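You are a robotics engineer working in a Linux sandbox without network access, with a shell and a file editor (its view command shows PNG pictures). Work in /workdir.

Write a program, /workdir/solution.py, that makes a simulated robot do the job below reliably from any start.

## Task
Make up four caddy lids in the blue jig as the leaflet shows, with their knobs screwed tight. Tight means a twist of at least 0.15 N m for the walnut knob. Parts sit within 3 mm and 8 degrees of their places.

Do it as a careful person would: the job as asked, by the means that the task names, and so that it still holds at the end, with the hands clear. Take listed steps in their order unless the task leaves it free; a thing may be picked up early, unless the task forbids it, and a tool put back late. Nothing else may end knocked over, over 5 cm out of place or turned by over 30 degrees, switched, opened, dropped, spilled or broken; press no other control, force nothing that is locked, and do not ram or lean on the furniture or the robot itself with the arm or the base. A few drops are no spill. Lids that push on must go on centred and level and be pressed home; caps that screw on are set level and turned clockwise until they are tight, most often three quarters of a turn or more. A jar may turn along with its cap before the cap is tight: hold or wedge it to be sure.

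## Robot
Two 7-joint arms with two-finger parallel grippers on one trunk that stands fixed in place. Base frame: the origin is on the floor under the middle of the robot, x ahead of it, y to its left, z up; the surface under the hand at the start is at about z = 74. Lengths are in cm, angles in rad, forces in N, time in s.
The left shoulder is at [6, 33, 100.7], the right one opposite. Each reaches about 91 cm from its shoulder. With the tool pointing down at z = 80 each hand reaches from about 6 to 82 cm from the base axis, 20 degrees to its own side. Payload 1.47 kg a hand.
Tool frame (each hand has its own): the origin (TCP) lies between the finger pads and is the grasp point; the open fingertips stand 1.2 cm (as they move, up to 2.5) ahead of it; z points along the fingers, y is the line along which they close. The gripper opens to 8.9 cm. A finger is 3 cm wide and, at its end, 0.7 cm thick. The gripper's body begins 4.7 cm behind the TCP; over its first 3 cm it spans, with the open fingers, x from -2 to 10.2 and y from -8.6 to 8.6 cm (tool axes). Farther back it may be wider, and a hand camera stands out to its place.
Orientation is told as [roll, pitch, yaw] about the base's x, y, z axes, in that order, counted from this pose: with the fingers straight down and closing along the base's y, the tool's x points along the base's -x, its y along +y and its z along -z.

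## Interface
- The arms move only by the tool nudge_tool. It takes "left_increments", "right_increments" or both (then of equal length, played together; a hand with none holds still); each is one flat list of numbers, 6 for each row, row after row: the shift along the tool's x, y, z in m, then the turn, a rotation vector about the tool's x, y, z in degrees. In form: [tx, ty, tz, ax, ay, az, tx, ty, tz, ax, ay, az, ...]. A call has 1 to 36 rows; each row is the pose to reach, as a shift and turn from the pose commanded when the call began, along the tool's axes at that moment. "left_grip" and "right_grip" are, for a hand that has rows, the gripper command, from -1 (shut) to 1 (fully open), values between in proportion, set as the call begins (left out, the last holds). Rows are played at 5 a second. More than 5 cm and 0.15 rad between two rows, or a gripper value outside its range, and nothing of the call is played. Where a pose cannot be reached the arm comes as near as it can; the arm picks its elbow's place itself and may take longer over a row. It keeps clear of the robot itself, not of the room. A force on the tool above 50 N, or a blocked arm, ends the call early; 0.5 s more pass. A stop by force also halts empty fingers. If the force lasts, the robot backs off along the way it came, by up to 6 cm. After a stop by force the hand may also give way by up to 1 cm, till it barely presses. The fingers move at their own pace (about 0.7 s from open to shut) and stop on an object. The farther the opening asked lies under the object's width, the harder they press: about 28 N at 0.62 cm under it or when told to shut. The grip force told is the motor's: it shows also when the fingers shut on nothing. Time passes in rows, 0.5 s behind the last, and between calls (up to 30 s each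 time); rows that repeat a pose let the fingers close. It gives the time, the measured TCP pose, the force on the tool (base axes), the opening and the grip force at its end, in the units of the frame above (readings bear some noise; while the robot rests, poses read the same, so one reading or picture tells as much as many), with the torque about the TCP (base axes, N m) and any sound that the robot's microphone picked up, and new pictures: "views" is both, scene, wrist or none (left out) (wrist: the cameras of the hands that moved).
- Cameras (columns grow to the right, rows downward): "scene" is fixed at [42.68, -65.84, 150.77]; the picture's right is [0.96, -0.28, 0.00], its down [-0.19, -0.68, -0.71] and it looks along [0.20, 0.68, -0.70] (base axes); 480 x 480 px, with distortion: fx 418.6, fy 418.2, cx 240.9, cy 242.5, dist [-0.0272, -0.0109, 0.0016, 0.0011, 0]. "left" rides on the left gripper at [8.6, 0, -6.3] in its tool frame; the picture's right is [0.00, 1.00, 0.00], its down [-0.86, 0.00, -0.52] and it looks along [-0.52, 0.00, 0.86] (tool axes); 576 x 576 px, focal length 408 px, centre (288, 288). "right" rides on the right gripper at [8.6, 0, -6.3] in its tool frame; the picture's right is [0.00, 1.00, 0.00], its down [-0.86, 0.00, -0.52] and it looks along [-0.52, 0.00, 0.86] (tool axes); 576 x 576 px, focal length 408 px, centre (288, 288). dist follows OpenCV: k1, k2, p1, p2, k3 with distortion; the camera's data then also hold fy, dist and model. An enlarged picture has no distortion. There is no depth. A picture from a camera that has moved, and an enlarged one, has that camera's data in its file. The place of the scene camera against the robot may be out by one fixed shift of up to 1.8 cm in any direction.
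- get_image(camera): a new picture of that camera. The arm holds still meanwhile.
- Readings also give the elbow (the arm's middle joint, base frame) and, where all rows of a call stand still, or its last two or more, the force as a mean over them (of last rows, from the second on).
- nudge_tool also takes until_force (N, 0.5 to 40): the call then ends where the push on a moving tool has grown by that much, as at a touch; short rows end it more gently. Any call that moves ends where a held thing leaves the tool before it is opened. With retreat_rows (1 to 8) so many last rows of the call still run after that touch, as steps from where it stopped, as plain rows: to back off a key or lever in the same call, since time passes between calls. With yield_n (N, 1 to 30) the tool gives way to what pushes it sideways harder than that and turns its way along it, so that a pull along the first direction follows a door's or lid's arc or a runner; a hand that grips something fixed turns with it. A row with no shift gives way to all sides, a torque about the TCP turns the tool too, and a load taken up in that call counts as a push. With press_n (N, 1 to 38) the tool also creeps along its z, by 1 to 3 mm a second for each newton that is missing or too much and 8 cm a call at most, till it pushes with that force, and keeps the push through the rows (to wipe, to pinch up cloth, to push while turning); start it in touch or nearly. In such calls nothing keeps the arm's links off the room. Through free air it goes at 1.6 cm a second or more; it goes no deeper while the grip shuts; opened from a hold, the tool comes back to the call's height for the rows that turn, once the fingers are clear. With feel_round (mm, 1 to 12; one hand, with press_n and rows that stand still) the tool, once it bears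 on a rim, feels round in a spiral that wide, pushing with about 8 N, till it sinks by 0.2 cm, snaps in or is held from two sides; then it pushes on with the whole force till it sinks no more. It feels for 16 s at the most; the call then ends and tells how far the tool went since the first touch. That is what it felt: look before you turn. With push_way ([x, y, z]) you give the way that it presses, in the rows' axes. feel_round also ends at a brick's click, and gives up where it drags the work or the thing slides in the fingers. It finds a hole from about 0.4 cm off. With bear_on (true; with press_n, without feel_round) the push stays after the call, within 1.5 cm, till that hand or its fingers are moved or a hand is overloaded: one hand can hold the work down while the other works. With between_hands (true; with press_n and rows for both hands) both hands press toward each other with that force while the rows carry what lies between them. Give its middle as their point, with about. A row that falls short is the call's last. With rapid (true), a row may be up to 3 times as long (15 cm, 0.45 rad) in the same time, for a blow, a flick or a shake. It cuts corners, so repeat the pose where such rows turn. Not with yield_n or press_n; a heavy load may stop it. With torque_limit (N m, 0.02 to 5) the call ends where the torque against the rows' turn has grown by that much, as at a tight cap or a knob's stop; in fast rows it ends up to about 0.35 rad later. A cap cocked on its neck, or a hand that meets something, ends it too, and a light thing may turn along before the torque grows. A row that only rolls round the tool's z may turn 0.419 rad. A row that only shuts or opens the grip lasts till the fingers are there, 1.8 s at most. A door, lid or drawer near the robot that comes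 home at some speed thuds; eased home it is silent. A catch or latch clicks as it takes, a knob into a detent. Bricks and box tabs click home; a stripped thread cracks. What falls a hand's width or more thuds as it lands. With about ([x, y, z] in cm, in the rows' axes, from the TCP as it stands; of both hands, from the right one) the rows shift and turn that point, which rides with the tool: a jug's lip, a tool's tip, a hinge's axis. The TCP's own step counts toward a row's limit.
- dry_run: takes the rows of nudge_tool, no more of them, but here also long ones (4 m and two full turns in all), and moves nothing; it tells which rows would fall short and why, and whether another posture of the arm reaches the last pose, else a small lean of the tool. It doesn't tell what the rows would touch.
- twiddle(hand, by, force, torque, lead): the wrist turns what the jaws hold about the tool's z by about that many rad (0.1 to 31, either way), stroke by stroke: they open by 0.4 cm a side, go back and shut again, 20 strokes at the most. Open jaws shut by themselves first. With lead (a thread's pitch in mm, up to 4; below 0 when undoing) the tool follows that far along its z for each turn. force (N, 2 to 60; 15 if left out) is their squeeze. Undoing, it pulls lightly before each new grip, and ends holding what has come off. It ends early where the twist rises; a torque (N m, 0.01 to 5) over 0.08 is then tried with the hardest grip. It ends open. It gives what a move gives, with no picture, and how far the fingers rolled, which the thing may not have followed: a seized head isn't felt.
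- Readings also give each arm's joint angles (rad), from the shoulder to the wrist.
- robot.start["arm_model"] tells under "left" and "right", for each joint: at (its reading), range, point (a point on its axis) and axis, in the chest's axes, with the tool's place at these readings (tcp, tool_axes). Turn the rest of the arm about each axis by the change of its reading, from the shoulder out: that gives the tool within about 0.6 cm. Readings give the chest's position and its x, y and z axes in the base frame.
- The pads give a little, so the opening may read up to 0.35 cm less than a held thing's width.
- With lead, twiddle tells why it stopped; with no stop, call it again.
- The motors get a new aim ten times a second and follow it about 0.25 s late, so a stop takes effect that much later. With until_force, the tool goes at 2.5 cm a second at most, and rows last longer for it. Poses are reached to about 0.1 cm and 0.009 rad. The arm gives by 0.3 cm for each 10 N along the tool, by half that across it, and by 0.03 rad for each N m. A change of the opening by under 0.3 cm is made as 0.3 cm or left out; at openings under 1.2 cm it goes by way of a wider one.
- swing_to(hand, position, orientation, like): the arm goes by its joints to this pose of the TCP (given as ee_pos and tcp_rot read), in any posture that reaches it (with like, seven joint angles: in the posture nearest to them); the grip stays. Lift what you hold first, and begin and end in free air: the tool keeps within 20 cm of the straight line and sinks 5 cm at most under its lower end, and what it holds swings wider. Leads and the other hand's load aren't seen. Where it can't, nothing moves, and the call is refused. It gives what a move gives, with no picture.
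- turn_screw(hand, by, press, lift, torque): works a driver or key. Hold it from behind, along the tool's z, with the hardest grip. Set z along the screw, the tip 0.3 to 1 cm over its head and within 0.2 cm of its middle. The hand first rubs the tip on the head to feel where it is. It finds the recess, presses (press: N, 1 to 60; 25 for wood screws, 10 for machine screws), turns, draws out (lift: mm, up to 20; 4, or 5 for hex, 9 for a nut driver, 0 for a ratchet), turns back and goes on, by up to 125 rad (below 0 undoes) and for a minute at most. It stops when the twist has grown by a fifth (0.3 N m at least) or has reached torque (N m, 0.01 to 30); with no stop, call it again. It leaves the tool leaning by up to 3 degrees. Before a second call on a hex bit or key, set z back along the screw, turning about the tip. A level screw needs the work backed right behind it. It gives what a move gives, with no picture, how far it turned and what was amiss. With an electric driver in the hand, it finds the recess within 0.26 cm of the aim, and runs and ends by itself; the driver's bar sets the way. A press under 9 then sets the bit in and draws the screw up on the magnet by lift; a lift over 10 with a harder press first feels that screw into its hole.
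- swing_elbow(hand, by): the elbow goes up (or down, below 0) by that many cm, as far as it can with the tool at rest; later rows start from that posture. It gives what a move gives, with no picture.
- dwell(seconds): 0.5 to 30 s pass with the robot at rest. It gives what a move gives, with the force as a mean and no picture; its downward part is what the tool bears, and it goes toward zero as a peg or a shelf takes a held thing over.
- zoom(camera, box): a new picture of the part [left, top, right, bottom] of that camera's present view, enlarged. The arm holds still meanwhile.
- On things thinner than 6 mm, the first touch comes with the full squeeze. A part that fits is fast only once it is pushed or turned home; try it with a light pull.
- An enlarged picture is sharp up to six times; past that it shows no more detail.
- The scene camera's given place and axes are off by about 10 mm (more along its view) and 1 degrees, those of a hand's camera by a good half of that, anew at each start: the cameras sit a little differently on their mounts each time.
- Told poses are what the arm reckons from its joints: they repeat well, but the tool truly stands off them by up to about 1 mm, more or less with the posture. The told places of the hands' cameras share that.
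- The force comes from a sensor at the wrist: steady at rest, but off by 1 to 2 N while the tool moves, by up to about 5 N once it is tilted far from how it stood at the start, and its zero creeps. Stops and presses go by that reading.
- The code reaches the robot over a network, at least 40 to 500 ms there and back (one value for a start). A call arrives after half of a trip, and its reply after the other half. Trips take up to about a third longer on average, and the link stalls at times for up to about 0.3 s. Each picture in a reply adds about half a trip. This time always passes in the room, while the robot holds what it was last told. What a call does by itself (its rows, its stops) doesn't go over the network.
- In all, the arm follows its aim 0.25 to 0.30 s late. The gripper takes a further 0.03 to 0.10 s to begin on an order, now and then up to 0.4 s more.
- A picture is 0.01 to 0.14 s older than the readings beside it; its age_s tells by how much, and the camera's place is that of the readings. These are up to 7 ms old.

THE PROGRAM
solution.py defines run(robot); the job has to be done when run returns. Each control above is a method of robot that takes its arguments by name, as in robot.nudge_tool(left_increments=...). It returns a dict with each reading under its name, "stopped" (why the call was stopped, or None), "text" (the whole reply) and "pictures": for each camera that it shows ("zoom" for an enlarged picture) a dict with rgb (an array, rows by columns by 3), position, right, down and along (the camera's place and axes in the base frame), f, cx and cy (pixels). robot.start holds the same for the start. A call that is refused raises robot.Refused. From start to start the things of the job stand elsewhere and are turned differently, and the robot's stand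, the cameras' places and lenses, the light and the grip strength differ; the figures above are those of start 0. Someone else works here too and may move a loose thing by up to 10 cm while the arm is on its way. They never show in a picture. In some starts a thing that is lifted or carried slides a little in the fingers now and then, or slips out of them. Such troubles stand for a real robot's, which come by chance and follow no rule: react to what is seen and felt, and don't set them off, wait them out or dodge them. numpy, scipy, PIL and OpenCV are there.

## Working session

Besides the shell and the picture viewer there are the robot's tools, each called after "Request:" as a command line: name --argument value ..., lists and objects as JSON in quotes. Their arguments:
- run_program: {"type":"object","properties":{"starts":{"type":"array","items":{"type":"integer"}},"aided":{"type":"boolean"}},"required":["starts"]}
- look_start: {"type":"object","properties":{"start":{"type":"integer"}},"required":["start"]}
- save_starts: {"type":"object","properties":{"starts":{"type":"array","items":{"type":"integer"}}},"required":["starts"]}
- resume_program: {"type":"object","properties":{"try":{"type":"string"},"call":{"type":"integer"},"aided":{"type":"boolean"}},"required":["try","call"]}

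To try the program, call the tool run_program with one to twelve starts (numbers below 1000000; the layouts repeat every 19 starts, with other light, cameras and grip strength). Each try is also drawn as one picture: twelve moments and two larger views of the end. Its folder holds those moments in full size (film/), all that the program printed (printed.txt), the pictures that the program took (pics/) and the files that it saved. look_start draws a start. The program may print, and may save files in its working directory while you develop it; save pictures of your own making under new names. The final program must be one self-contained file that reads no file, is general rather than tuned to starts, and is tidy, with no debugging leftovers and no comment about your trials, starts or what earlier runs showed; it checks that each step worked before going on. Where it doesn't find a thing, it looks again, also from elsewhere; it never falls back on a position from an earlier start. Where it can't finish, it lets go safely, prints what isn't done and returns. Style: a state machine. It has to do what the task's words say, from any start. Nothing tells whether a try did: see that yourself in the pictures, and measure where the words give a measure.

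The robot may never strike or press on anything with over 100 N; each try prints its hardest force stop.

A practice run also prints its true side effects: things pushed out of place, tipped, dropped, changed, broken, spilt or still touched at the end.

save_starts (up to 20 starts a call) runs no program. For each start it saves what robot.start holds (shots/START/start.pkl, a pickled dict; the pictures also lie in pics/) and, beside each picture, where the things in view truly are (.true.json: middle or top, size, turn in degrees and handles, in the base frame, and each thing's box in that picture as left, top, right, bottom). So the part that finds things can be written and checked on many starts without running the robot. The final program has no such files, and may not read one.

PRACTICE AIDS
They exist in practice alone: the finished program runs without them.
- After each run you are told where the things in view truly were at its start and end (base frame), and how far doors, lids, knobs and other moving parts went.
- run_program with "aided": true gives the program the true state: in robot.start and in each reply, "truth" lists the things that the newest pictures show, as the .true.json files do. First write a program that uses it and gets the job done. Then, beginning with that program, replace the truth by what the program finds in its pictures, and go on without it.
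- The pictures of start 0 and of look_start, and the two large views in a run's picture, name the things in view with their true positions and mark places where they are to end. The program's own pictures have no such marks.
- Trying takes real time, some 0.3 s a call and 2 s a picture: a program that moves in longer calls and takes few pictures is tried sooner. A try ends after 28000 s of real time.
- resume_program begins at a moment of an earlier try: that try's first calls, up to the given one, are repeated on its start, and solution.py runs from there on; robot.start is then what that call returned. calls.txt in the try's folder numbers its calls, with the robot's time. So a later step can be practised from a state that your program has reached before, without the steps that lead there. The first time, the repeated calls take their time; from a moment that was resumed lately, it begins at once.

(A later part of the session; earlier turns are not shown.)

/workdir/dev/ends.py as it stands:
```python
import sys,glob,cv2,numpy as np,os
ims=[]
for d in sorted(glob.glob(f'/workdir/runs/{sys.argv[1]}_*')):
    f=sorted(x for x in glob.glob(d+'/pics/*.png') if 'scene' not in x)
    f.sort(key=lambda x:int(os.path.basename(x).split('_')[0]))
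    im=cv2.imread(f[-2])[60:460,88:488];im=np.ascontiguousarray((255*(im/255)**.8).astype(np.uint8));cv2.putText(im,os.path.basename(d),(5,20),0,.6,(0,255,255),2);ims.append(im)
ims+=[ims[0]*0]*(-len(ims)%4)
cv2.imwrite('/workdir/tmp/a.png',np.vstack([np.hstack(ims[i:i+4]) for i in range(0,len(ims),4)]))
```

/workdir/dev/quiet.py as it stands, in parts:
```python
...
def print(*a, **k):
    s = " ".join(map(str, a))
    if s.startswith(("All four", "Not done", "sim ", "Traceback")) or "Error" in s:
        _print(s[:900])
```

View /workdir/tmp/a.png

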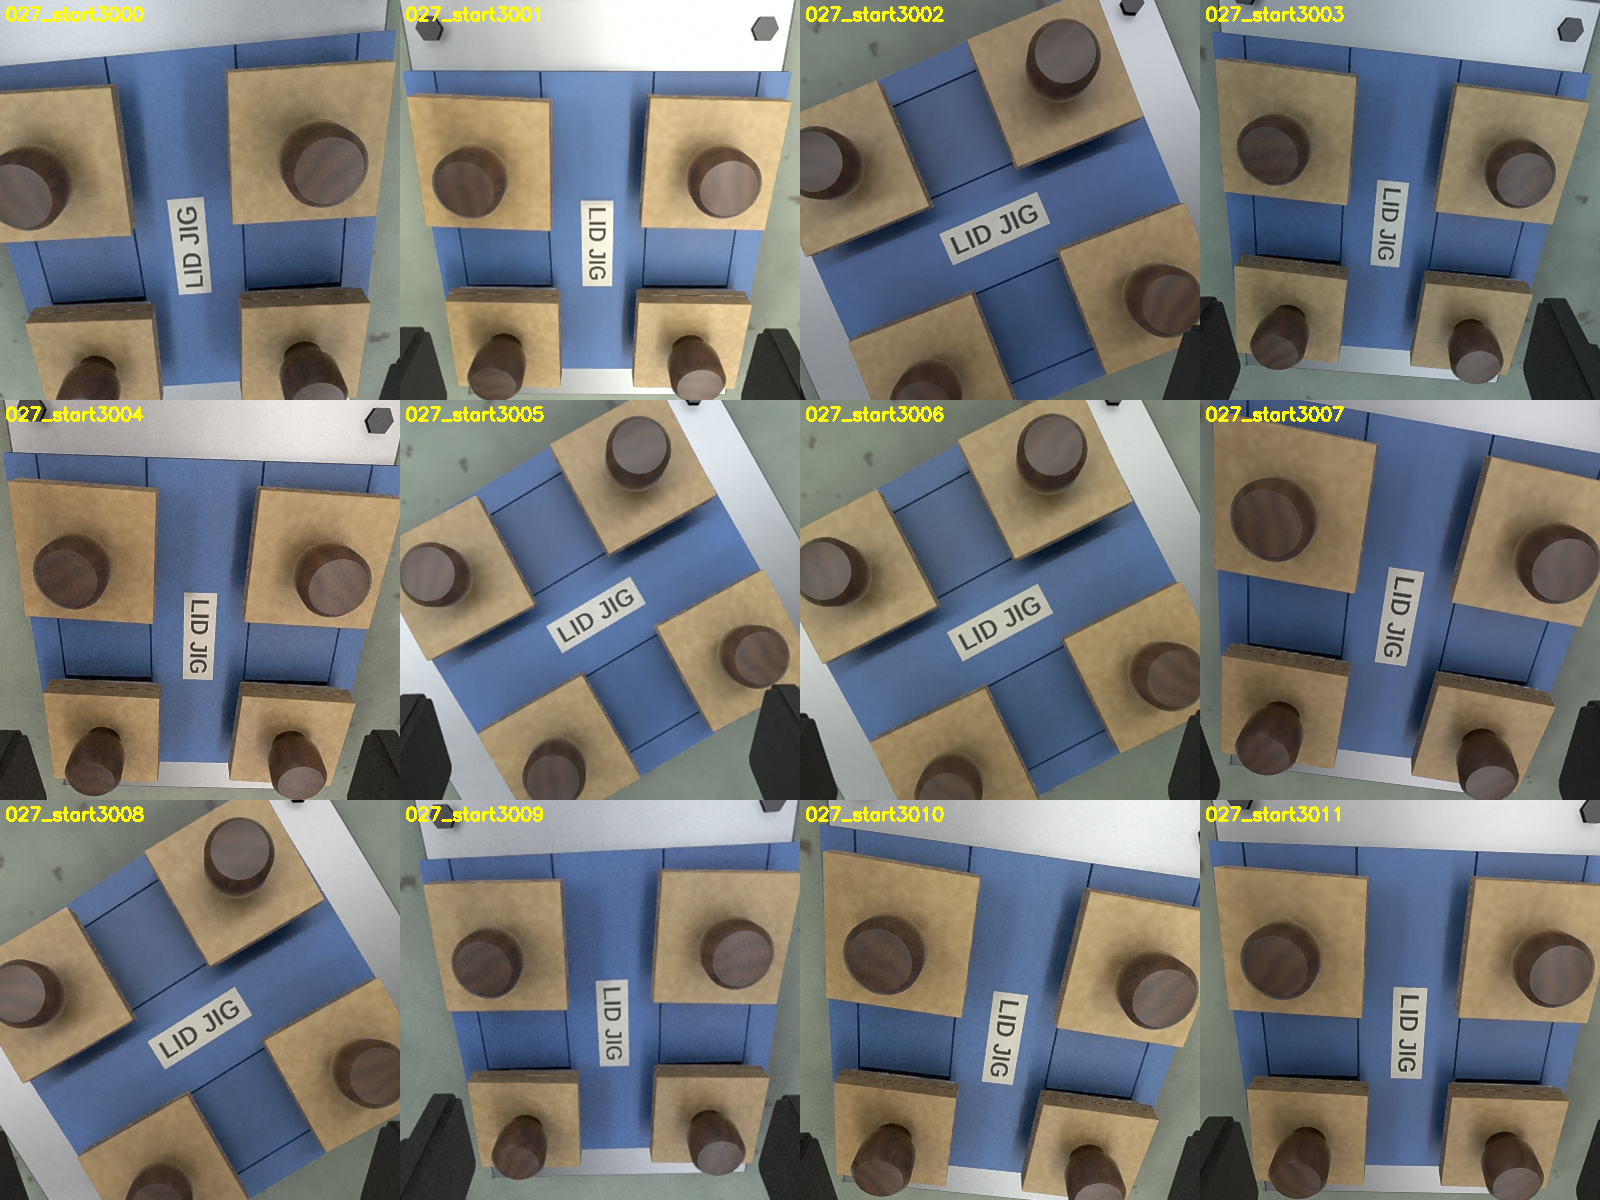

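View /workdir/runs/027_start3001/film.png

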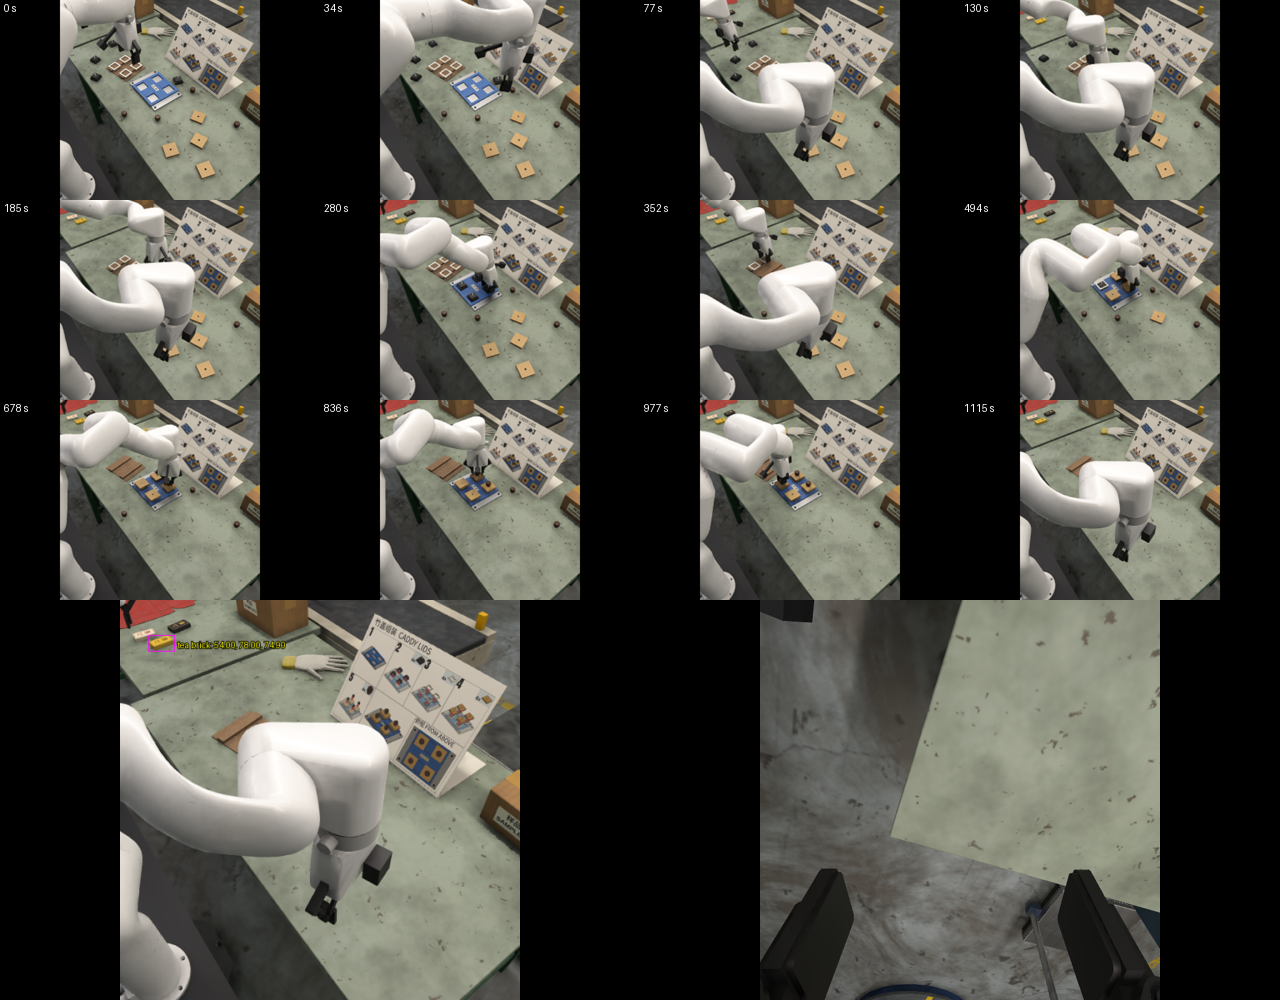

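Request:
run_program --starts '[3012,3013,3014,3015,3016,3017,3018,3019,3020,3021,3022,3023]'

```text
start 3012: the program ran to its end; ended at 863 s after 511 calls; force stops 0; side effects: none; picture: runs/028_start3012/film.png
truly, at the start (base frame, cm): lid core middle [47.8, -1.1, 75.8], turned -97.0 degrees; lid seal middle [61.7, 28.0, 75.7], turned -80.0 degrees; bamboo top middle [58.0, -17.6, 74.6], turned -179.0 degrees; lid core middle [78.3, 1.0, 75.8], turned 88.0 degrees; lid seal middle [63.2, 19.2, 75.7], turned -80.0 degrees; bamboo top middle [46.1, -24.9, 74.6], turned 98.0 degrees; lid core middle [80.2, 17.0, 75.8], turned -66.0 degrees; lid seal middle [69.5, 29.4, 75.7], turned -80.0 degrees; bamboo top middle [79.4, -8.0, 74.6], turned -167.0 degrees; lid core middle [52.7, 25.0, 75.8], turned 4.0 degrees; lid seal middle [71.1, 20.6, 75.7], turned -80.0 degrees; bamboo top middle [66.9, -26.0, 74.6], turned -37.0 degrees; walnut knob middle [48.7, -16.0, 75.3], turned 136.0 degrees; walnut knob middle [49.3, -9.7, 75.3], turned -108.0 degrees; walnut knob middle [59.8, -30.8, 75.3], turned -111.0 degrees; walnut knob middle [56.5, -38.8, 75.3], turned -176.0 degrees
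truly, at the end (base frame, cm): lid core middle [67.8, -3.8, 76.6], turned -91.0 degrees; lid seal middle [58.3, -3.8, 76.4], turned -91.0 degrees; bamboo top middle [58.2, 5.7, 77.3], turned 179.0 degrees; lid core middle [67.8, 5.8, 76.6], turned 89.0 degrees; lid seal middle [58.2, 5.8, 76.4], turned -91.0 degrees; bamboo top middle [67.8, -3.8, 77.3], turned 88.0 degrees; lid core middle [58.2, 5.8, 76.6], turned -90.0 degrees; bamboo top middle [67.8, 5.8, 77.3], turned 178.0 degrees; lid core middle [58.2, -3.8, 76.6], turned 0.0 degrees; bamboo top middle [58.3, -3.9, 77.3], turned -1.0 degrees; walnut knob middle [58.2, -3.8, 79.2], turned -52.0 degrees; walnut knob middle [67.8, 5.8, 79.2], turned 50.0 degrees; walnut knob middle [67.8, -3.8, 79.2], turned 46.0 degrees; walnut knob middle [58.2, 5.8, 79.2], turned -4.0 degrees
All four lids are made up and tight.
The knob of lid 1 bore 0.213 N m.
The knob of lid 2 bore 0.192 N m.
The knob of lid 3 bore 0.192 N m.
The knob of lid 4 bore 0.193 N m.

start 3013: the program ran to its end; ended at 881 s after 515 calls; force stops 0; side effects: none; picture: runs/028_start3013/film.png
truly, at the start (base frame, cm): lid core middle [42.2, -2.8, 75.8], turned -96.0 degrees; lid seal middle [61.5, 13.6, 75.7], turned -98.0 degrees; bamboo top middle [53.2, -44.7, 74.6], turned -176.0 degrees; lid core middle [51.0, 23.0, 75.8], turned -130.0 degrees; lid seal middle [60.2, 4.6, 75.7], turned -98.0 degrees; bamboo top middle [55.7, -35.9, 74.6], turned -159.0 degrees; lid core middle [51.2, 13.5, 75.8], turned 166.0 degrees; lid seal middle [69.4, 12.4, 75.7], turned -98.0 degrees; bamboo top middle [73.3, -50.9, 74.6], turned 57.0 degrees; lid core middle [69.7, 28.3, 75.8], turned 125.0 degrees; lid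 seal middle [68.1, 3.5, 75.7], turned -98.0 degrees; bamboo top middle [61.1, -57.7, 74.6], turned -2.0 degrees; walnut knob middle [75.9, -15.0, 75.3], turned -37.0 degrees; walnut knob middle [41.4, -10.6, 75.3], turned 141.0 degrees; walnut knob middle [43.6, -21.7, 75.3], turned 61.0 degrees; walnut knob middle [46.5, -49.1, 75.3], turned -118.0 degrees
truly, at the end (base frame, cm): lid core middle [62.8, -9.2, 76.6], turned -91.0 degrees; lid seal middle [53.2, -18.8, 76.4], turned -91.0 degrees; bamboo top middle [62.8, -9.2, 77.3], turned 178.0 degrees; lid core middle [53.2, -9.2, 76.6], turned -91.0 degrees; lid seal middle [62.8, -18.8, 76.4], turned -93.0 degrees; bamboo top middle [62.8, -18.8, 77.3], turned 178.0 degrees; lid core middle [62.8, -18.8, 76.6], turned 179.0 degrees; lid seal middle [62.8, -9.2, 76.4], turned -92.0 degrees; bamboo top middle [53.2, -18.8, 77.3], turned 88.0 degrees; lid core middle [53.2, -18.8, 76.6], turned 90.0 degrees; lid seal middle [53.2, -9.2, 76.4], turned -91.0 degrees; walnut knob middle [62.8, -9.2, 79.2], turned -53.0 degrees; walnut knob middle [62.8, -18.8, 79.2], turned -137.0 degrees; walnut knob middle [53.2, -18.8, 79.2], turned 41.0 degrees; tea brick middle [54.0, 73.0, 74.9], turned -89.0 degrees; tea brick middle [51.0, 82.0, 74.9], turned -96.0 degrees
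take: the top is not in the right hand
All four lids are made up and tight.
The knob of lid 1 bore 0.201 N m.
The knob of lid 2 bore 0.202 N m.
The knob of lid 3 bore 0.200 N m.
The knob of lid 4 bore 0.202 N m.

start 3014: the program ran to its end; ended at 879 s after 549 calls; force stops 0; side effects: none; picture: runs/028_start3014/film.png
truly, at the start (base frame, cm): lid core middle [38.8, -14.6, 75.8], turned 130.0 degrees; lid seal middle [58.5, 18.0, 75.7], turned -71.0 degrees; bamboo top middle [40.4, -46.3, 74.6], turned 117.0 degrees; lid core middle [72.2, -6.4, 75.8], turned 127.0 degrees; lid seal middle [61.4, 9.5, 75.7], turned -71.0 degrees; bamboo top middle [64.6, -52.3, 74.6], turned -81.0 degrees; lid core middle [44.5, 3.2, 75.8], turned 91.0 degrees; lid seal middle [66.0, 20.6, 75.7], turned -71.0 degrees; bamboo top middle [63.0, -33.4, 74.6], turned -40.0 degrees; lid core middle [57.6, 34.5, 75.8], turned 173.0 degrees; lid seal middle [69.0, 12.1, 75.7], turned -71.0 degrees; bamboo top middle [51.2, -34.7, 74.6], turned 56.0 degrees; walnut knob middle [59.8, -62.2, 75.3], turned 118.0 degrees; walnut knob middle [45.8, -10.1, 75.3], turned -69.0 degrees; walnut knob middle [44.8, -22.4, 75.3], turned 113.0 degrees; walnut knob middle [42.4, -31.7, 75.3], turned 12.0 degrees
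truly, at the end (base frame, cm): lid core middle [62.8, -9.2, 76.6], turned 90.0 degrees; lid seal middle [53.2, -9.2, 76.4], turned -91.0 degrees; bamboo top middle [62.8, -9.2, 77.3], turned 89.0 degrees; lid seal middle [62.8, -18.8, 76.4], turned -91.0 degrees; lid core middle [62.8, -18.8, 76.6], turned 90.0 degrees; lid core middle [53.2, -9.2, 76.6], turned 180.0 degrees; bamboo top middle [62.9, -18.9, 77.3], turned 89.0 degrees; walnut knob middle [62.8, -9.2, 79.2], turned -81.0 degrees; walnut knob middle [62.8, -18.8, 79.2], turned 172.0 degrees; tea brick middle [54.0, 73.0, 74.9], turned -89.0 degrees; tea brick middle [51.0, 82.0, 74.9], turned -96.0 degrees
take: the seal is not in the right hand
All four lids are made up and tight.
The knob of lid 1 bore 0.209 N m.
The knob of lid 2 bore 0.207 N m.
The knob of lid 3 bore 0.216 N m.
The knob of lid 4 bore 0.205 N m.

start 3015: the program ran to its end; ended at 945 s after 528 calls; force stops 0; side effects: none; picture: runs/028_start3015/film.png
truly, at the start (base frame, cm): lid core middle [55.2, 17.3, 75.8], turned -63.0 degrees; lid seal middle [67.1, 27.5, 75.7], turned -107.0 degrees; bamboo top middle [47.0, -22.9, 74.6], turned -151.0 degrees; lid core middle [51.6, 28.1, 75.8], turned -43.0 degrees; lid seal middle [64.5, 18.9, 75.7], turned -107.0 degrees; bamboo top middle [75.5, -6.7, 74.6], turned 8.0 degrees; lid core middle [47.8, 4.7, 75.8], turned 161.0 degrees; lid seal middle [74.8, 25.2, 75.7], turned -107.0 degrees; bamboo top middle [45.8, -5.3, 74.6], turned 85.0 degrees; lid core middle [47.9, 48.1, 75.8], turned 1.0 degrees; lid seal middle [72.2, 16.6, 75.7], turned -107.0 degrees; bamboo top middle [67.0, -25.7, 74.6], turned -131.0 degrees; walnut knob middle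 [75.5, -14.7, 75.3], turned -106.0 degrees; walnut knob middle [54.1, -39.0, 75.3], turned 12.0 degrees; walnut knob middle [49.6, -35.2, 75.3], turned -8.0 degrees; walnut knob middle [68.8, -33.5, 75.3], turned -140.0 degrees
truly, at the end (base frame, cm): lid core middle [58.2, -8.8, 76.6], turned -91.0 degrees; lid seal middle [67.8, 0.8, 76.4], turned -92.0 degrees; bamboo top middle [67.8, -8.8, 77.3], turned 178.0 degrees; lid core middle [58.2, 0.8, 76.6], turned -1.0 degrees; lid seal middle [58.2, 0.8, 76.4], turned -92.0 degrees; bamboo top middle [67.8, 0.8, 77.3], turned -2.0 degrees; lid core middle [67.8, -8.8, 76.6], turned -180.0 degrees; lid seal middle [58.2, -8.8, 76.4], turned -92.0 degrees; bamboo top middle [58.2, -8.8, 77.3], turned 88.0 degrees; lid core middle [67.8, 0.8, 76.6], turned -1.0 degrees; lid seal middle [67.9, -8.7, 76.4], turned -91.0 degrees; bamboo top middle [58.2, 0.8, 77.3], turned -92.0 degrees; walnut knob middle [67.8, -8.8, 79.2], turned 68.0 degrees
carry: the top is not in the right hand
All four lids are made up and tight.
The knob of lid 1 bore 0.203 N m.
The knob of lid 2 bore 0.191 N m.
The knob of lid 3 bore 0.196 N m.
The knob of lid 4 bore 0.208 N m.

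start 3016: the program ran to its end; ended at 1029 s after 601 calls; force stops 0; side effects: none; picture: runs/028_start3016/film.png
truly, at the start (base frame, cm): lid core middle [64.2, 32.7, 75.8], turned 88.0 degrees; lid seal middle [51.0, 23.3, 75.7], turned -93.0 degrees; bamboo top middle [40.8, -40.6, 74.6], turned -176.0 degrees; lid core middle [37.4, 20.2, 75.8], turned 132.0 degrees; lid seal middle [50.6, 14.3, 75.7], turned -93.0 degrees; bamboo top middle [45.5, -29.7, 74.6], turned -100.0 degrees; lid core middle [36.0, 0.3, 75.8], turned 28.0 degrees; lid seal middle [59.0, 22.9, 75.7], turned -93.0 degrees; bamboo top middle [55.3, -36.4, 74.6], turned -70.0 degrees; lid core middle [35.5, 28.5, 75.8], turned -104.0 degrees; lid seal middle [58.6, 13.9, 75.7], turned -93.0 degrees; bamboo top middle [37.4, -14.4, 74.6], turned 29.0 degrees; walnut knob middle [74.0, -46.9, 75.3], turned -86.0 degrees; walnut knob middle [63.2, -5.1, 75.3], turned -93.0 degrees; walnut knob middle [31.1, -39.4, 75.3], turned -132.0 degrees; walnut knob middle [60.0, -29.6, 75.3], turned 74.0 degrees
truly, at the end (base frame, cm): lid core middle [48.2, -4.2, 76.6], turned 90.0 degrees; lid seal middle [57.8, -13.8, 76.4], turned -92.0 degrees; bamboo top middle [57.8, -4.2, 77.3], turned 178.0 degrees; lid core middle [57.8, -4.2, 76.6], turned 89.0 degrees; lid seal middle [48.2, -13.8, 76.4], turned -92.0 degrees; bamboo top middle [57.8, -13.8, 77.3], turned -92.0 degrees; lid core middle [57.8, -13.8, 76.6], turned -1.0 degrees; lid seal middle [48.2, -4.2, 76.4], turned -91.0 degrees; bamboo top middle [48.2, -4.2, 77.3], turned -91.0 degrees; lid core middle [48.2, -13.8, 76.6], turned -91.0 degrees; lid seal middle [57.8, -4.2, 76.4], turned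 -92.0 degrees; bamboo top middle [48.2, -13.8, 77.3], turned -2.0 degrees; walnut knob middle [48.2, -13.8, 79.2], turned 71.0 degrees; walnut knob middle [48.2, -4.2, 79.2], turned 92.0 degrees; walnut knob middle [57.8, -4.2, 79.2], turned 28.0 degrees; walnut knob middle [57.8, -13.8, 79.2], turned -133.0 degrees
carry: the left hand was stopped in row 4 (left hand): the held thing left the tool; the commanded pose is now the measured one
take: the core is not in the left hand
All four lids are made up and tight.
The knob of lid 1 bore 0.218 N m.
The knob of lid 2 bore 0.233 N m.
The knob of lid 3 bore 0.191 N m.
The knob of lid 4 bore 0.204 N m.

start 3017: the program ran to its end; ended at 912 s after 549 calls; force stops 0; side effects: none; picture: runs/028_start3017/film.png
truly, at the start (base frame, cm): lid core middle [46.8, 4.4, 75.8], turned 127.0 degrees; lid seal middle [59.5, 29.2, 75.7], turned -94.0 degrees; bamboo top middle [76.9, 11.5, 74.6], turned -95.0 degrees; lid core middle [44.3, 14.9, 75.8], turned -134.0 degrees; lid seal middle [58.9, 20.2, 75.7], turned -94.0 degrees; bamboo top middle [55.4, -32.3, 74.6], turned -149.0 degrees; lid core middle [47.0, 24.3, 75.8], turned 175.0 degrees; lid seal middle [67.5, 28.7, 75.7], turned -94.0 degrees; bamboo top middle [77.4, -10.5, 74.6], turned 148.0 degrees; lid core middle [56.2, 40.6, 75.8], turned -79.0 degrees; lid seal middle [66.9, 19.7, 75.7], turned -94.0 degrees; bamboo top middle [80.9, -31.1, 74.6], turned 63.0 degrees; walnut knob middle [49.0, -14.1, 75.3], turned -46.0 degrees; walnut knob middle [65.5, -25.8, 75.3], turned -133.0 degrees; walnut knob middle [59.4, -21.3, 75.3], turned 52.0 degrees; walnut knob middle [48.3, -2.2, 75.3], turned 173.0 degrees
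truly, at the end (base frame, cm): lid core middle [67.8, -3.8, 76.6], turned 89.0 degrees; bamboo top middle [67.8, 5.8, 77.3], turned -93.0 degrees; bamboo top middle [67.8, -3.8, 77.3], turned 177.0 degrees; lid core middle [58.2, 5.8, 76.6], turned 180.0 degrees; bamboo top middle [58.2, -3.8, 77.3], turned 179.0 degrees; lid core middle [58.2, -3.8, 76.6], turned -91.0 degrees; bamboo top middle [58.2, 5.8, 77.3], turned 88.0 degrees; walnut knob middle [67.8, -3.8, 79.2], turned 115.0 degrees; walnut knob middle [58.2, -3.8, 79.2], turned 29.0 degrees; walnut knob middle [58.2, 5.8, 79.2], turned -153.0 degrees; walnut knob middle [67.8, 5.8, 79.2], turned -29.0 degrees
carry: the left hand was stopped in row 9 (left hand): the held thing left the tool; the commanded pose is now the measured one
All four lids are made up and tight.
The knob of lid 1 bore 0.216 N m.
The knob of lid 2 bore 0.232 N m.
The knob of lid 3 bore 0.226 N m.
The knob of lid 4 bore 0.199 N m.

start 3018: the program ran to its end; ended at 1214 s after 588 calls; force stops 0; side effects: none; picture: runs/028_start3018/film.png
truly, at the start (base frame, cm): lid core middle [54.3, 24.0, 75.8], turned -99.0 degrees; lid seal middle [70.3, 35.7, 75.7], turned -104.0 degrees; bamboo top middle [69.6, -27.5, 74.6], turned -65.0 degrees; lid core middle [73.0, 50.2, 75.8], turned -160.0 degrees; lid seal middle [68.1, 26.9, 75.7], turned -104.0 degrees; bamboo top middle [66.8, -18.3, 74.6], turned -13.0 degrees; lid core middle [55.2, 50.8, 75.8], turned -140.0 degrees; lid seal middle [78.0, 33.7, 75.7], turned -104.0 degrees; bamboo top middle [56.9, -14.3, 74.6], turned 121.0 degrees; lid core middle [49.5, 37.3, 75.8], turned 146.0 degrees; lid seal middle [75.8, 25.0, 75.7],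 turned -104.0 degrees; bamboo top middle [84.9, -32.6, 74.6], turned -19.0 degrees; walnut knob middle [54.0, 16.9, 75.3], turned 25.0 degrees; walnut knob middle [46.7, -27.7, 75.3], turned 107.0 degrees; walnut knob middle [58.4, -22.8, 75.3], turned -32.0 degrees; walnut knob middle [75.6, -11.6, 75.3], turned 83.0 degrees
truly, at the end (base frame, cm): lid core middle [72.8, 1.1, 76.6], turned -90.0 degrees; bamboo top middle [63.2, 10.8, 77.3], turned -93.0 degrees; lid core middle [63.2, 1.2, 76.6], turned 179.0 degrees; lid seal middle [63.2, 1.2, 76.4], turned -92.0 degrees; bamboo top middle [63.2, 1.2, 77.3], turned -3.0 degrees; bamboo top middle [72.8, 10.8, 77.3], turned 87.0 degrees; lid core middle [63.2, 10.8, 76.6], turned 179.0 degrees; bamboo top middle [72.8, 1.1, 77.3], turned -1.0 degrees; walnut knob middle [72.8, 10.8, 79.2], turned 177.0 degrees; walnut knob middle [63.2, 1.2, 79.2], turned -87.0 degrees; walnut knob middle [63.2, 10.8, 79.2], turned 128.0 degrees; walnut knob middle [72.8, 1.1, 79.2], turned -121.0 degrees
take: the fingers met something on their way down to the top
All four lids are made up and tight.
The knob of lid 1 bore 0.196 N m.
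The knob of lid 2 bore 0.217 N m.
The knob of lid 3 bore 0.199 N m.
The knob of lid 4 bore 0.201 N m.

start 3019: the program ran to its end; ended at 933 s after 515 calls; force stops 0; side effects: none; picture: runs/028_start3019/film.png
truly, at the start (base frame, cm): lid core middle [52.8, 24.6, 75.8], turned -168.0 degrees; lid seal middle [63.6, 30.1, 75.7], turned -84.0 degrees; bamboo top middle [54.8, -27.7, 74.6], turned -64.0 degrees; lid core middle [48.3, 36.8, 75.8], turned 117.0 degrees; lid seal middle [64.6, 21.2, 75.7], turned -84.0 degrees; bamboo top middle [44.7, -40.8, 74.6], turned 33.0 degrees; lid core middle [74.5, 41.3, 75.8], turned 20.0 degrees; lid seal middle [71.6, 31.0, 75.7], turned -84.0 degrees; bamboo top middle [44.9, 2.8, 74.6], turned 79.0 degrees; lid core middle [51.5, 49.9, 75.8], turned -103.0 degrees; lid seal middle [72.6, 22.1, 75.7], turned -84.0 degrees; bamboo top middle [77.4, -20.5, 74.6], turned 3.0 degrees; walnut knob middle [76.6, 8.7, 75.3], turned 161.0 degrees; walnut knob middle [63.2, -17.4, 75.3], turned -143.0 degrees; walnut knob middle [66.1, -33.7, 75.3], turned 168.0 degrees; walnut knob middle [63.8, -23.6, 75.3], turned 110.0 degrees
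truly, at the end (base frame, cm): lid core middle [67.8, 5.8, 76.6], turned 179.0 degrees; lid seal middle [67.8, 5.8, 76.4], turned -92.0 degrees; bamboo top middle [58.2, 5.8, 77.3], turned -92.0 degrees; lid core middle [58.2, 5.8, 76.6], turned 89.0 degrees; bamboo top middle [58.2, -3.8, 77.3], turned -2.0 degrees; lid core middle [67.8, -3.8, 76.6], turned -1.0 degrees; bamboo top middle [67.8, 5.8, 77.3], turned 88.0 degrees; lid core middle [58.2, -3.8, 76.6], turned -91.0 degrees; lid seal middle [67.8, -3.8, 76.4], turned -92.0 degrees; bamboo top middle [67.8, -3.8, 77.3], turned -2.0 degrees; walnut knob middle [67.8, 5.8, 79.2], turned 51.0 degrees; walnut knob middle [67.8, -3.8, 79.2], turned 14.0 degrees; walnut knob middle [58.2, -3.8, 79.2], turned -34.0 degrees; walnut knob middle [58.2, 5.8, 79.2], turned -95.0 degrees
take: the fingers met something on their way down to the top
All four lids are made up and tight.
The knob of lid 1 bore 0.229 N m.
The knob of lid 2 bore 0.218 N m.
The knob of lid 3 bore 0.218 N m.
The knob of lid 4 bore 0.207 N m.

start 3020: the program ran to its end; ended at 810 s after 492 calls; force stops 0; side effects: none; picture: runs/028_start3020/film.png
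truly, at the start (base frame, cm): lid core middle [37.4, 17.1, 75.8], turned -62.0 degrees; lid seal middle [49.5, 18.2, 75.7], turned -77.0 degrees; bamboo top middle [43.0, -41.1, 74.6], turned 71.0 degrees; lid core middle [71.0, -11.5, 75.8], turned 69.0 degrees; lid seal middle [51.5, 9.4, 75.7], turned -77.0 degrees; bamboo top middle [48.5, -55.6, 74.6], turned -18.0 degrees; lid core middle [43.5, 31.1, 75.8], turned 19.0 degrees; lid seal middle [57.3, 20.0, 75.7], turned -77.0 degrees; bamboo top middle [63.4, -35.4, 74.6], turned 116.0 degrees; lid core middle [59.2, 39.0, 75.8], turned 92.0 degrees; lid seal middle [59.3, 11.2, 75.7], turned -77.0 degrees; bamboo top middle [55.3, -44.7, 74.6], turned -69.0 degrees; walnut knob middle [36.9, -14.0, 75.3], turned -20.0 degrees; walnut knob middle [73.8, -49.0, 75.3], turned -127.0 degrees; walnut knob middle [72.2, -21.6, 75.3], turned -28.0 degrees; walnut knob middle [48.0, -25.1, 75.3], turned -121.0 degrees
truly, at the end (base frame, cm): lid core middle [62.8, -4.2, 76.6], turned -90.0 degrees; lid seal middle [62.9, -4.3, 76.4], turned -91.0 degrees; bamboo top middle [62.9, -4.3, 77.3], turned 89.0 degrees; lid core middle [62.8, -13.8, 76.6], turned -1.0 degrees; lid seal middle [53.2, -13.8, 76.4], turned -92.0 degrees; lid core middle [53.2, -4.2, 76.6], turned -1.0 degrees; lid seal middle [53.2, -4.2, 76.4], turned -91.0 degrees; bamboo top middle [53.2, -4.2, 77.3], turned 88.0 degrees; lid core middle [53.2, -13.8, 76.6], turned 89.0 degrees; lid seal middle [62.8, -13.8, 76.4], turned -92.0 degrees; bamboo top middle [62.8, -13.8, 77.3], turned -92.0 degrees; walnut knob middle [62.8, -13.8, 79.2], turned 129.0 degrees; walnut knob middle [53.2, -4.2, 79.2], turned 45.0 degrees
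All four lids are made up and tight.
The knob of lid 1 bore 0.190 N m.
The knob of lid 2 bore 0.199 N m.
The knob of lid 3 bore 0.200 N m.
The knob of lid 4 bore 0.204 N m.

start 3021: the program ran to its end; ended at 1261 s after 625 calls; force stops 0; side effects: none; picture: runs/028_start3021/film.png
truly, at the start (base frame, cm): lid core middle [52.9, 22.2, 75.8], turned -176.0 degrees; lid seal middle [75.1, 33.7, 75.7], turned -90.0 degrees; bamboo top middle [59.4, -38.1, 74.6], turned 140.0 degrees; lid core middle [54.7, 44.0, 75.8], turned 1.0 degrees; lid seal middle [75.1, 24.7, 75.7], turned -90.0 degrees; bamboo top middle [52.8, -17.7, 74.6], turned -12.0 degrees; lid core middle [60.2, 29.9, 75.8], turned -149.0 degrees; lid seal middle [83.1, 33.7, 75.7], turned -90.0 degrees; bamboo top middle [83.0, -2.9, 74.6], turned 124.0 degrees; lid core middle [61.7, 51.7, 75.8], turned 14.0 degrees; lid seal middle [83.1, 24.7, 75.7], turned -90.0 degrees; bamboo top middle [61.2, -18.2, 74.6], turned -87.0 degrees; walnut knob middle [54.9, -4.4, 75.3], turned -82.0 degrees; walnut knob middle [55.9, -9.9, 75.3], turned 105.0 degrees; walnut knob middle [92.5, -22.8, 75.3], turned -7.0 degrees; walnut knob middle [65.1, -10.1, 75.3], turned -163.0 degrees
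truly, at the end (base frame, cm): lid core middle [63.2, 10.8, 76.6], turned 180.0 degrees; bamboo top middle [63.3, 1.1, 77.3], turned 179.0 degrees; bamboo top middle [72.8, 10.7, 77.3], turned -1.0 degrees; lid core middle [63.2, 1.2, 76.6], turned -180.0 degrees; bamboo top middle [72.8, 1.2, 77.3], turned 87.0 degrees; lid core middle [72.8, 1.2, 76.6], turned -1.0 degrees; bamboo top middle [63.2, 10.8, 77.3], turned -91.0 degrees; walnut knob middle [72.9, 10.7, 79.2], turned 88.0 degrees; walnut knob middle [63.2, 10.8, 79.2], turned -97.0 degrees; walnut knob middle [72.8, 1.2, 79.2], turned 151.0 degrees; walnut knob middle [63.2, 1.2, 79.2], turned 3.0 degrees
take: the fingers met something on their way down to the top
carry: the right hand was stopped in row 4 (right hand): the held thing left the tool; the commanded pose is now the measured one
All four lids are made up and tight.
The knob of lid 1 bore 0.190 N m.
The knob of lid 2 bore 0.194 N m.
The knob of lid 3 bore 0.208 N m.
The knob of lid 4 bore 0.212 N m.

start 3022: the program ran to its end; ended at 798 s after 497 calls; force stops 0; side effects: none; picture: runs/028_start3022/film.png
truly, at the start (base frame, cm): lid core middle [44.5, 4.9, 75.8], turned -179.0 degrees; lid seal middle [56.6, 30.3, 75.7], turned -88.0 degrees; bamboo top middle [77.2, 2.6, 74.6], turned 99.0 degrees; lid core middle [75.4, 15.3, 75.8], turned 48.0 degrees; lid seal middle [56.9, 21.4, 75.7], turned -88.0 degrees; bamboo top middle [65.5, -18.4, 74.6], turned 53.0 degrees; lid core middle [72.8, 41.7, 75.8], turned -12.0 degrees; lid seal middle [64.6, 30.6, 75.7], turned -88.0 degrees; bamboo top middle [80.5, -25.9, 74.6], turned -74.0 degrees; lid core middle [44.0, 16.9, 75.8], turned 147.0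 degrees; lid seal middle [64.9, 21.6, 75.7], turned -88.0 degrees; bamboo top middle [52.8, -20.1, 74.6], turned -141.0 degrees; walnut knob middle [45.0, -4.7, 75.3], turned -71.0 degrees; walnut knob middle [49.8, 10.7, 75.3], turned 105.0 degrees; walnut knob middle [48.1, -27.3, 75.3], turned -108.0 degrees; walnut knob middle [64.0, -31.4, 75.3], turned -66.0 degrees
truly, at the end (base frame, cm): lid core middle [58.2, 5.8, 76.6], turned 179.0 degrees; bamboo top middle [67.9, 5.7, 77.3], turned 89.0 degrees; lid core middle [67.8, -3.8, 76.6], turned -1.0 degrees; bamboo top middle [58.2, 5.8, 77.3], turned 88.0 degrees; lid core middle [67.8, 5.8, 76.6], turned 0.0 degrees; bamboo top middle [67.8, -3.8, 77.3], turned -92.0 degrees; lid core middle [58.2, -3.8, 76.6], turned 179.0 degrees; bamboo top middle [58.2, -3.8, 77.3], turned 178.0 degrees; walnut knob middle [67.8, -3.8, 79.2], turned 79.0 degrees; walnut knob middle [67.8, 5.8, 79.2], turned -94.0 degrees; walnut knob middle [58.2, 5.8, 79.2], turned 44.0 degrees; walnut knob middle [58.2, -3.8, 79.2], turned 97.0 degrees; seal board middle [60.7, 26.0, 74.7], turned -88.0 degrees
All four lids are made up and tight.
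The knob of lid 1 bore 0.206 N m.
The knob of lid 2 bore 0.215 N m.
The knob of lid 3 bore 0.202 N m.
The knob of lid 4 bore 0.205 N m.

start 3023: the program ran to its end; ended at 1154 s after 585 calls; force stops 0; side effects: none; picture: runs/028_start3023/film.png
truly, at the start (base frame, cm): lid core middle [49.8, -0.8, 75.8], turned -163.0 degrees; lid seal middle [66.4, 24.6, 75.7], turned -88.0 degrees; bamboo top middle [76.2, -43.0, 74.6], turned -133.0 degrees; lid core middle [60.6, 35.5, 75.8], turned 93.0 degrees; lid seal middle [66.7, 15.6, 75.7], turned -88.0 degrees; bamboo top middle [48.2, -27.5, 74.6], turned -53.0 degrees; lid core middle [49.2, 12.2, 75.8], turned 51.0 degrees; lid seal middle [74.4, 24.8, 75.7], turned -88.0 degrees; bamboo top middle [51.1, -37.6, 74.6], turned -108.0 degrees; lid core middle [70.2, 35.1, 75.8], turned 150.0 degrees; lid seal middle [74.7, 15.8, 75.7], turned -88.0 degrees; bamboo top middle [60.0, -44.1, 74.6], turned 13.0 degrees; walnut knob middle [76.4, -10.0, 75.3], turned -56.0 degrees; walnut knob middle [72.8, -18.2, 75.3], turned 44.0 degrees; walnut knob middle [49.8, -15.2, 75.3], turned 92.0 degrees; walnut knob middle [62.7, -29.3, 75.3], turned 40.0 degrees
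truly, at the end (base frame, cm): lid core middle [67.8, -8.8, 76.6], turned 179.0 degrees; lid seal middle [58.2, -8.8, 76.4], turned -92.0 degrees; bamboo top middle [67.8, 0.8, 77.3], turned -92.0 degrees; lid core middle [67.8, 0.8, 76.6], turned 89.0 degrees; lid seal middle [58.2, 0.8, 76.4], turned -91.0 degrees; bamboo top middle [67.8, -8.8, 77.3], turned -92.0 degrees; lid core middle [58.2, 0.8, 76.6], turned 89.0 degrees; lid seal middle [67.8, 0.8, 76.4], turned -92.0 degrees; bamboo top middle [58.2, 0.8, 77.3], turned -92.0 degrees; lid core middle [58.2, -8.8, 76.6], turned 179.0 degrees; lid seal middle [67.8, -8.8, 76.4], turned -92.0 degrees; bamboo top middle [58.2, -8.8, 77.3], turned -2.0 degrees; walnut knob middle [67.8, 0.8, 79.2], turned 165.0 degrees; walnut knob middle [58.2, -8.8, 79.2], turned -150.0 degrees; walnut knob middle [67.8, -8.8, 79.2], turned -105.0 degrees; walnut knob middle [58.2, 0.8, 79.2], turned -161.0 degrees
carry: the left hand was stopped in row 5 (left hand): the held thing left the tool; the commanded pose is now the measured one
take: the core is not in the right hand
All four lids are made up and tight.
The knob of lid 1 bore 0.201 N m.
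The knob of lid 2 bore 0.198 N m.
The knob of lid 3 bore 0.206 N m.
The knob of lid 4 bore 0.192 N m.
```

```bash
cd /workdir && cmp solution.py tmp/final_v7.py && cmp solution.py runs/028_start3023/solution.py && python dev/ends.py 028 && echo ok
```

```text
ok
```

View /workdir/tmp/a.png

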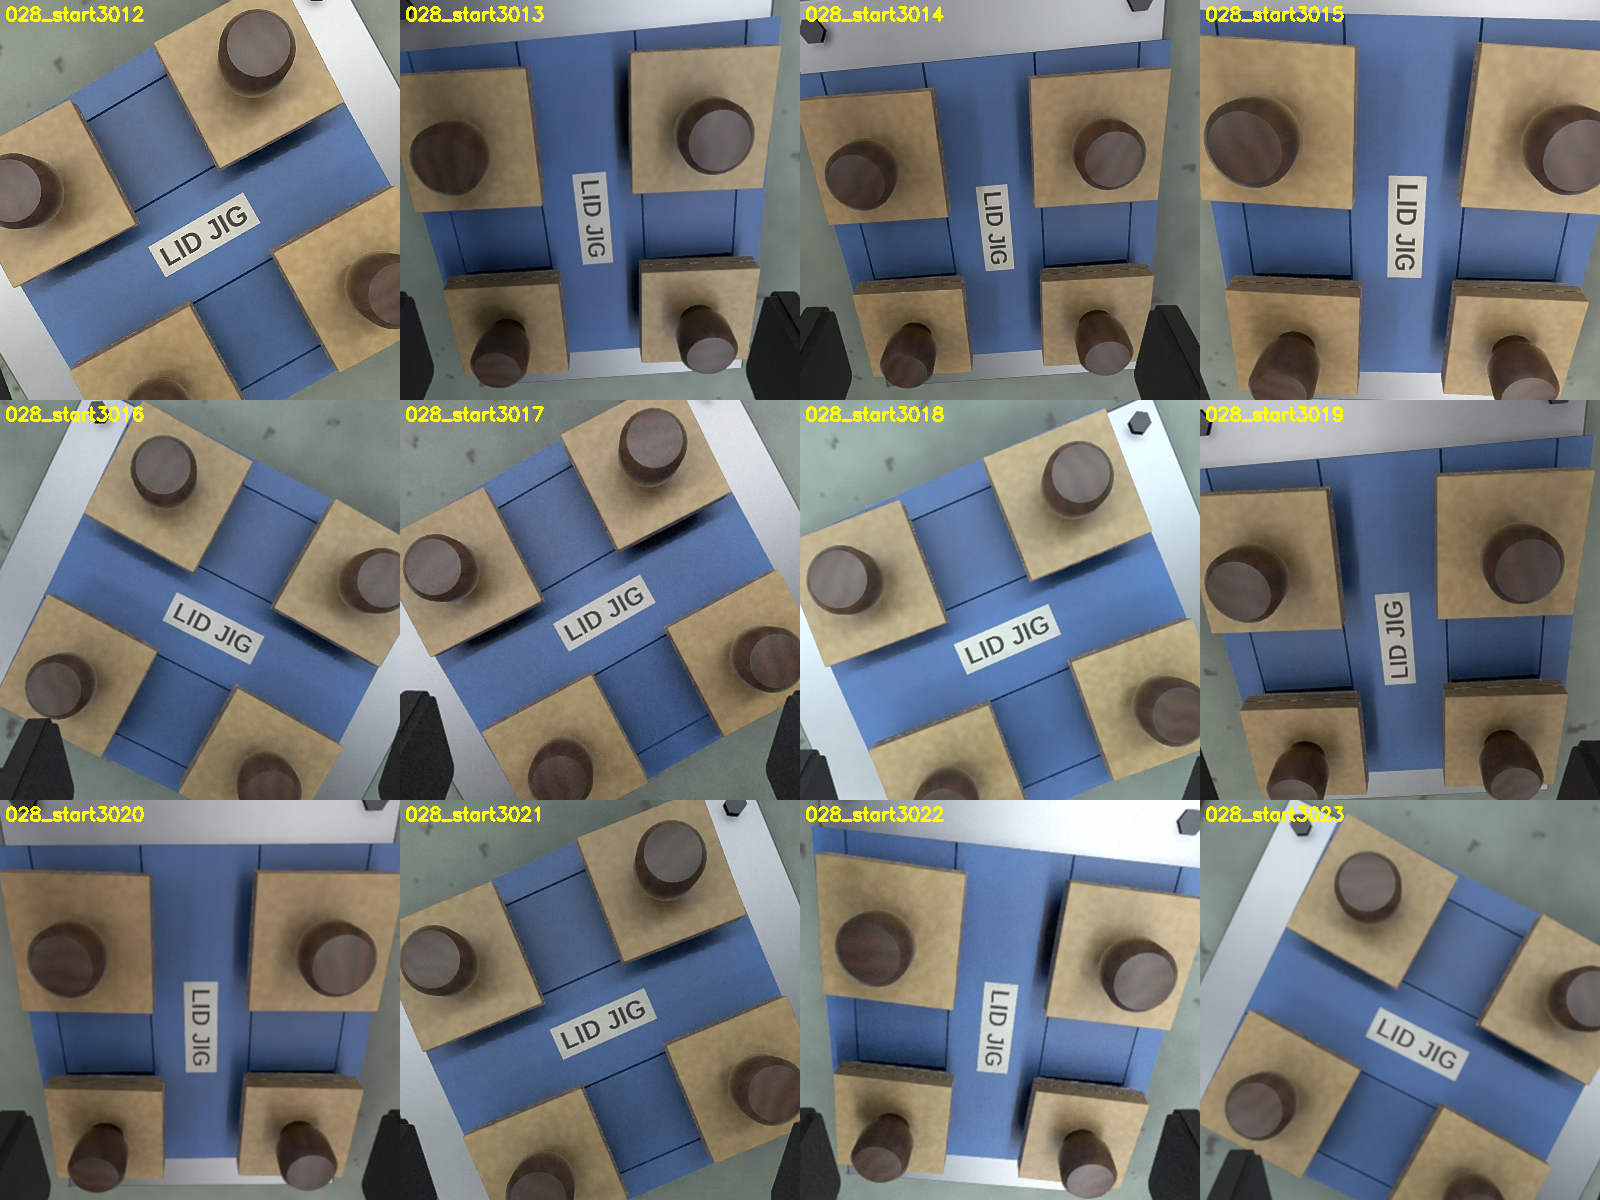

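```bash
cd /workdir && for d in runs/027_* runs/028_*; do echo "$(basename $d): drop=$(grep -cE 'left the tool|^carry: the .* is not in' $d/printed.txt) miss=$(grep -cE '^take: the .* is not in' $d/printed.txt) met=$(grep -c 'met something' $d/printed.txt) slid=$(grep -c '^align' $d/printed.txt) n=$(grep -cvE '^All four|^The knob of' $d/printed.txt)"; done; cat runs/02[78]_*/printed.txt | grep -o 'bore [0-9.]*' | sort | sed -n '1p;$p'; cat dev/ppic.py; head -c 900 runs/028_start3019/calls.txt; grep -n -iE 'open\(|pickle|truth|debug|trial |start [0-9]|sleep' solution.py
```

```text
027_start3000: drop=1 miss=0 met=0 slid=0 n=1
027_start3001: drop=3 miss=1 met=0 slid=0 n=4
027_start3002: drop=0 miss=0 met=0 slid=0 n=0
027_start3003: drop=0 miss=1 met=0 slid=0 n=1
027_start3004: drop=0 miss=0 met=0 slid=0 n=0
027_start3005: drop=0 miss=0 met=0 slid=0 n=0
027_start3006: drop=1 miss=0 met=0 slid=1 n=2
027_start3007: drop=0 miss=0 met=0 slid=0 n=0
027_start3008: drop=0 miss=1 met=0 slid=0 n=1
027_start3009: drop=1 miss=1 met=0 slid=0 n=2
027_start3010: drop=0 miss=1 met=0 slid=0 n=1
027_start3011: drop=1 miss=0 met=0 slid=0 n=1
028_start3012: drop=0 miss=0 met=0 slid=0 n=0
028_start3013: drop=0 miss=1 met=0 slid=0 n=1
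028_start3014: drop=0 miss=1 met=0 slid=0 n=1
028_start3015: drop=1 miss=0 met=0 slid=0 n=1
028_start3016: drop=1 miss=1 met=0 slid=0 n=2
028_start3017: drop=1 miss=0 met=0 slid=0 n=1
028_start3018: drop=0 miss=0 met=1 slid=0 n=1
028_start3019: drop=0 miss=0 met=1 slid=0 n=1
028_start3020: drop=0 miss=0 met=0 slid=0 n=0
028_start3021: drop=1 miss=0 met=1 slid=0 n=2
028_start3022: drop=0 miss=0 met=0 slid=0 n=0
028_start3023: drop=1 miss=1 met=0 slid=0 n=2
bore 0.180
bore 0.233
import glob,cv2,numpy as np,os,sys
d='/workdir/runs/'+sys.argv[1]; size=int(sys.argv[3]) if len(sys.argv)>3 else 380
calls=[int(l.split()[0]) for l in open(d+'/calls.txt') if 'get_image' in l]
f=sorted((x for x in glob.glob(d+'/pics/*.png') if not os.path.basename(x).startswith('000')),key=lambda x:int(os.path.basename(x).split('_')[0]))
ims=[]
for c in map(int,sys.argv[2].split(',')):
    im=cv2.resize(cv2.imread(f[calls.index(c)]),(size,size),interpolation=cv2.INTER_AREA); cv2.putText(im,str(c),(4,18),0,.6,(0,255,255),2); ims.append(im)
ims+=[ims[0]*0]*(-len(ims)%4)
cv2.imwrite('/workdir/tmp/a.png',np.vstack([np.hstack(ims[i:i+4]) for i in range(0,len(ims),4)]))
1 2.0 s dry_run
2 2.8 s nudge_tool
3 9.4 s swing_to
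4 9.4 s dry_run
5 10.3 s nudge_tool
6 10.4 s dry_run
7 12.2 s nudge_tool
8 12.3 s get_image
9 12.6 s dry_run
10 14.7 s nudge_tool
11 14.7 s get_image
12 15.1 s dry_run
13 18.7 s nudge_tool
14 18.8 s get_image
15 19.1 s dry_run
16 21.8 s nudge_tool
17 21.8 s get_image
18 22.2 s dry_run
19 24.8 s nudge_tool
20 24.9 s get_image
21 25.7 s dry_run
22 27.1 s nudge_tool
23 31.8 s swing_to
24 31.9 s dry_run
25 32.9 s nudge_tool
26 33.0 s get_image
27 34.2 s dry_run
28 36.0 s nudge_tool
29 36.1 s get_image
30 37.1 s dry_run
31 39.4 s nudge_tool
32 39.5 s dry_run
33 43.0 s nudge_tool
34 43.1 s get_image
35 43.5 s dry_run
36 44.9 s nudge_tool
37 45.0 s get_image
38 45.3 s dry_run
39 48.1 s nudge_tool
40 48.2 s get_image
41 48.6 s dry_run
42 51.2 s nudge_tool
43 51.3 s get_image
44 51.6 s dry_run
45 54.3 s nudge_tool
46 54.4 s get_image
47 55.0 s d
```

```bash
cd /workdir && for r in 3018 3019 3021; do python - <<EOF
L=[l.split() for l in open('runs/028_start$r/calls.txt')]
s=''
for l in L:
    if 230<float(l[1])<640: s+={'dry_run':'d','nudge_tool':'n','swing_to':'S'}.get(l[3],' [%s] '%l[0])
print($r,s[:1000]);print()
EOF
done
```

```text
3018 dn [134] nnnndn [141] nnnn [146] dn [149] nnnndn [156] nnnn [161] dn [164] nnnndn [171] nnnnn [177] dn [180] nnnndn [187] nnnn [192] dndnSdn [200] nnnndnn [208] dn [211] dn [214] dn [217] dn [220] nnnndn [227] nnnn [232] dn [235] nnnndn [242] nnnn [247] dn [250] nnnndn [257] nnnn [262] dn [265] nnnndn [272] nnnn [277] nnn [281] nnnnnnnnnnnnnnnnnnnnnnnnnnnnnnnnnnnnn [319] dn [322] nnnndn [329] nnnn [334] nnn [338] nnnn

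3019 nnndn [142] nnnn [147] dn [150] nnnndn [157] nnnn [162] dn [165] nnnndn [172] nnnn [177] dn [180] nnnndn [187] nnnn [192] dndn [197] nnnndn [204] nnnn [209] dn [212] nnnndn [219] dn [222] dn [225] dn [228] dn [231] nnnndn [238] nnnn [243] dn [246] nnnndn [253] nnnn [258] dn [261] dn [264] nnnndnSdn [274] nnnn [279] nn [282] nnnnnnnnnnnnnnnnnnnnnnnnnnnnnnnnnnnn [319] dn [322] nnnndn [329] nnnn [334] nn [337] nnnnnnnnnnnnnnnnnnnnnnnnnnnnnnnnnnnnn [375] dn

3021 nnnndn [141] nnnn [146] dn [149] nnnndn [156] nnnn [161] dn [164] nnnndn [171] nnnn [176] dn [179] nnnndn [186] nnnn [191] dndn [196] nnnndn [203] nnndn [209] nnnn [214] dn [217] nnnndn [224] dn [227] dn [230] dn [233] dn [236] nnnndnnndn [247] dn [250] dn [253] dn [256] dn [259] nnnndn [266] nnnn [271] dn [274] nnnndn [281] nnnn [286] dn [289] nnnndn [296] nnnn [301] nnn [305] nnnnnnnnnnnnnnnnnnnnnnnnnnnnnnnnnnnnnn [344] 
```

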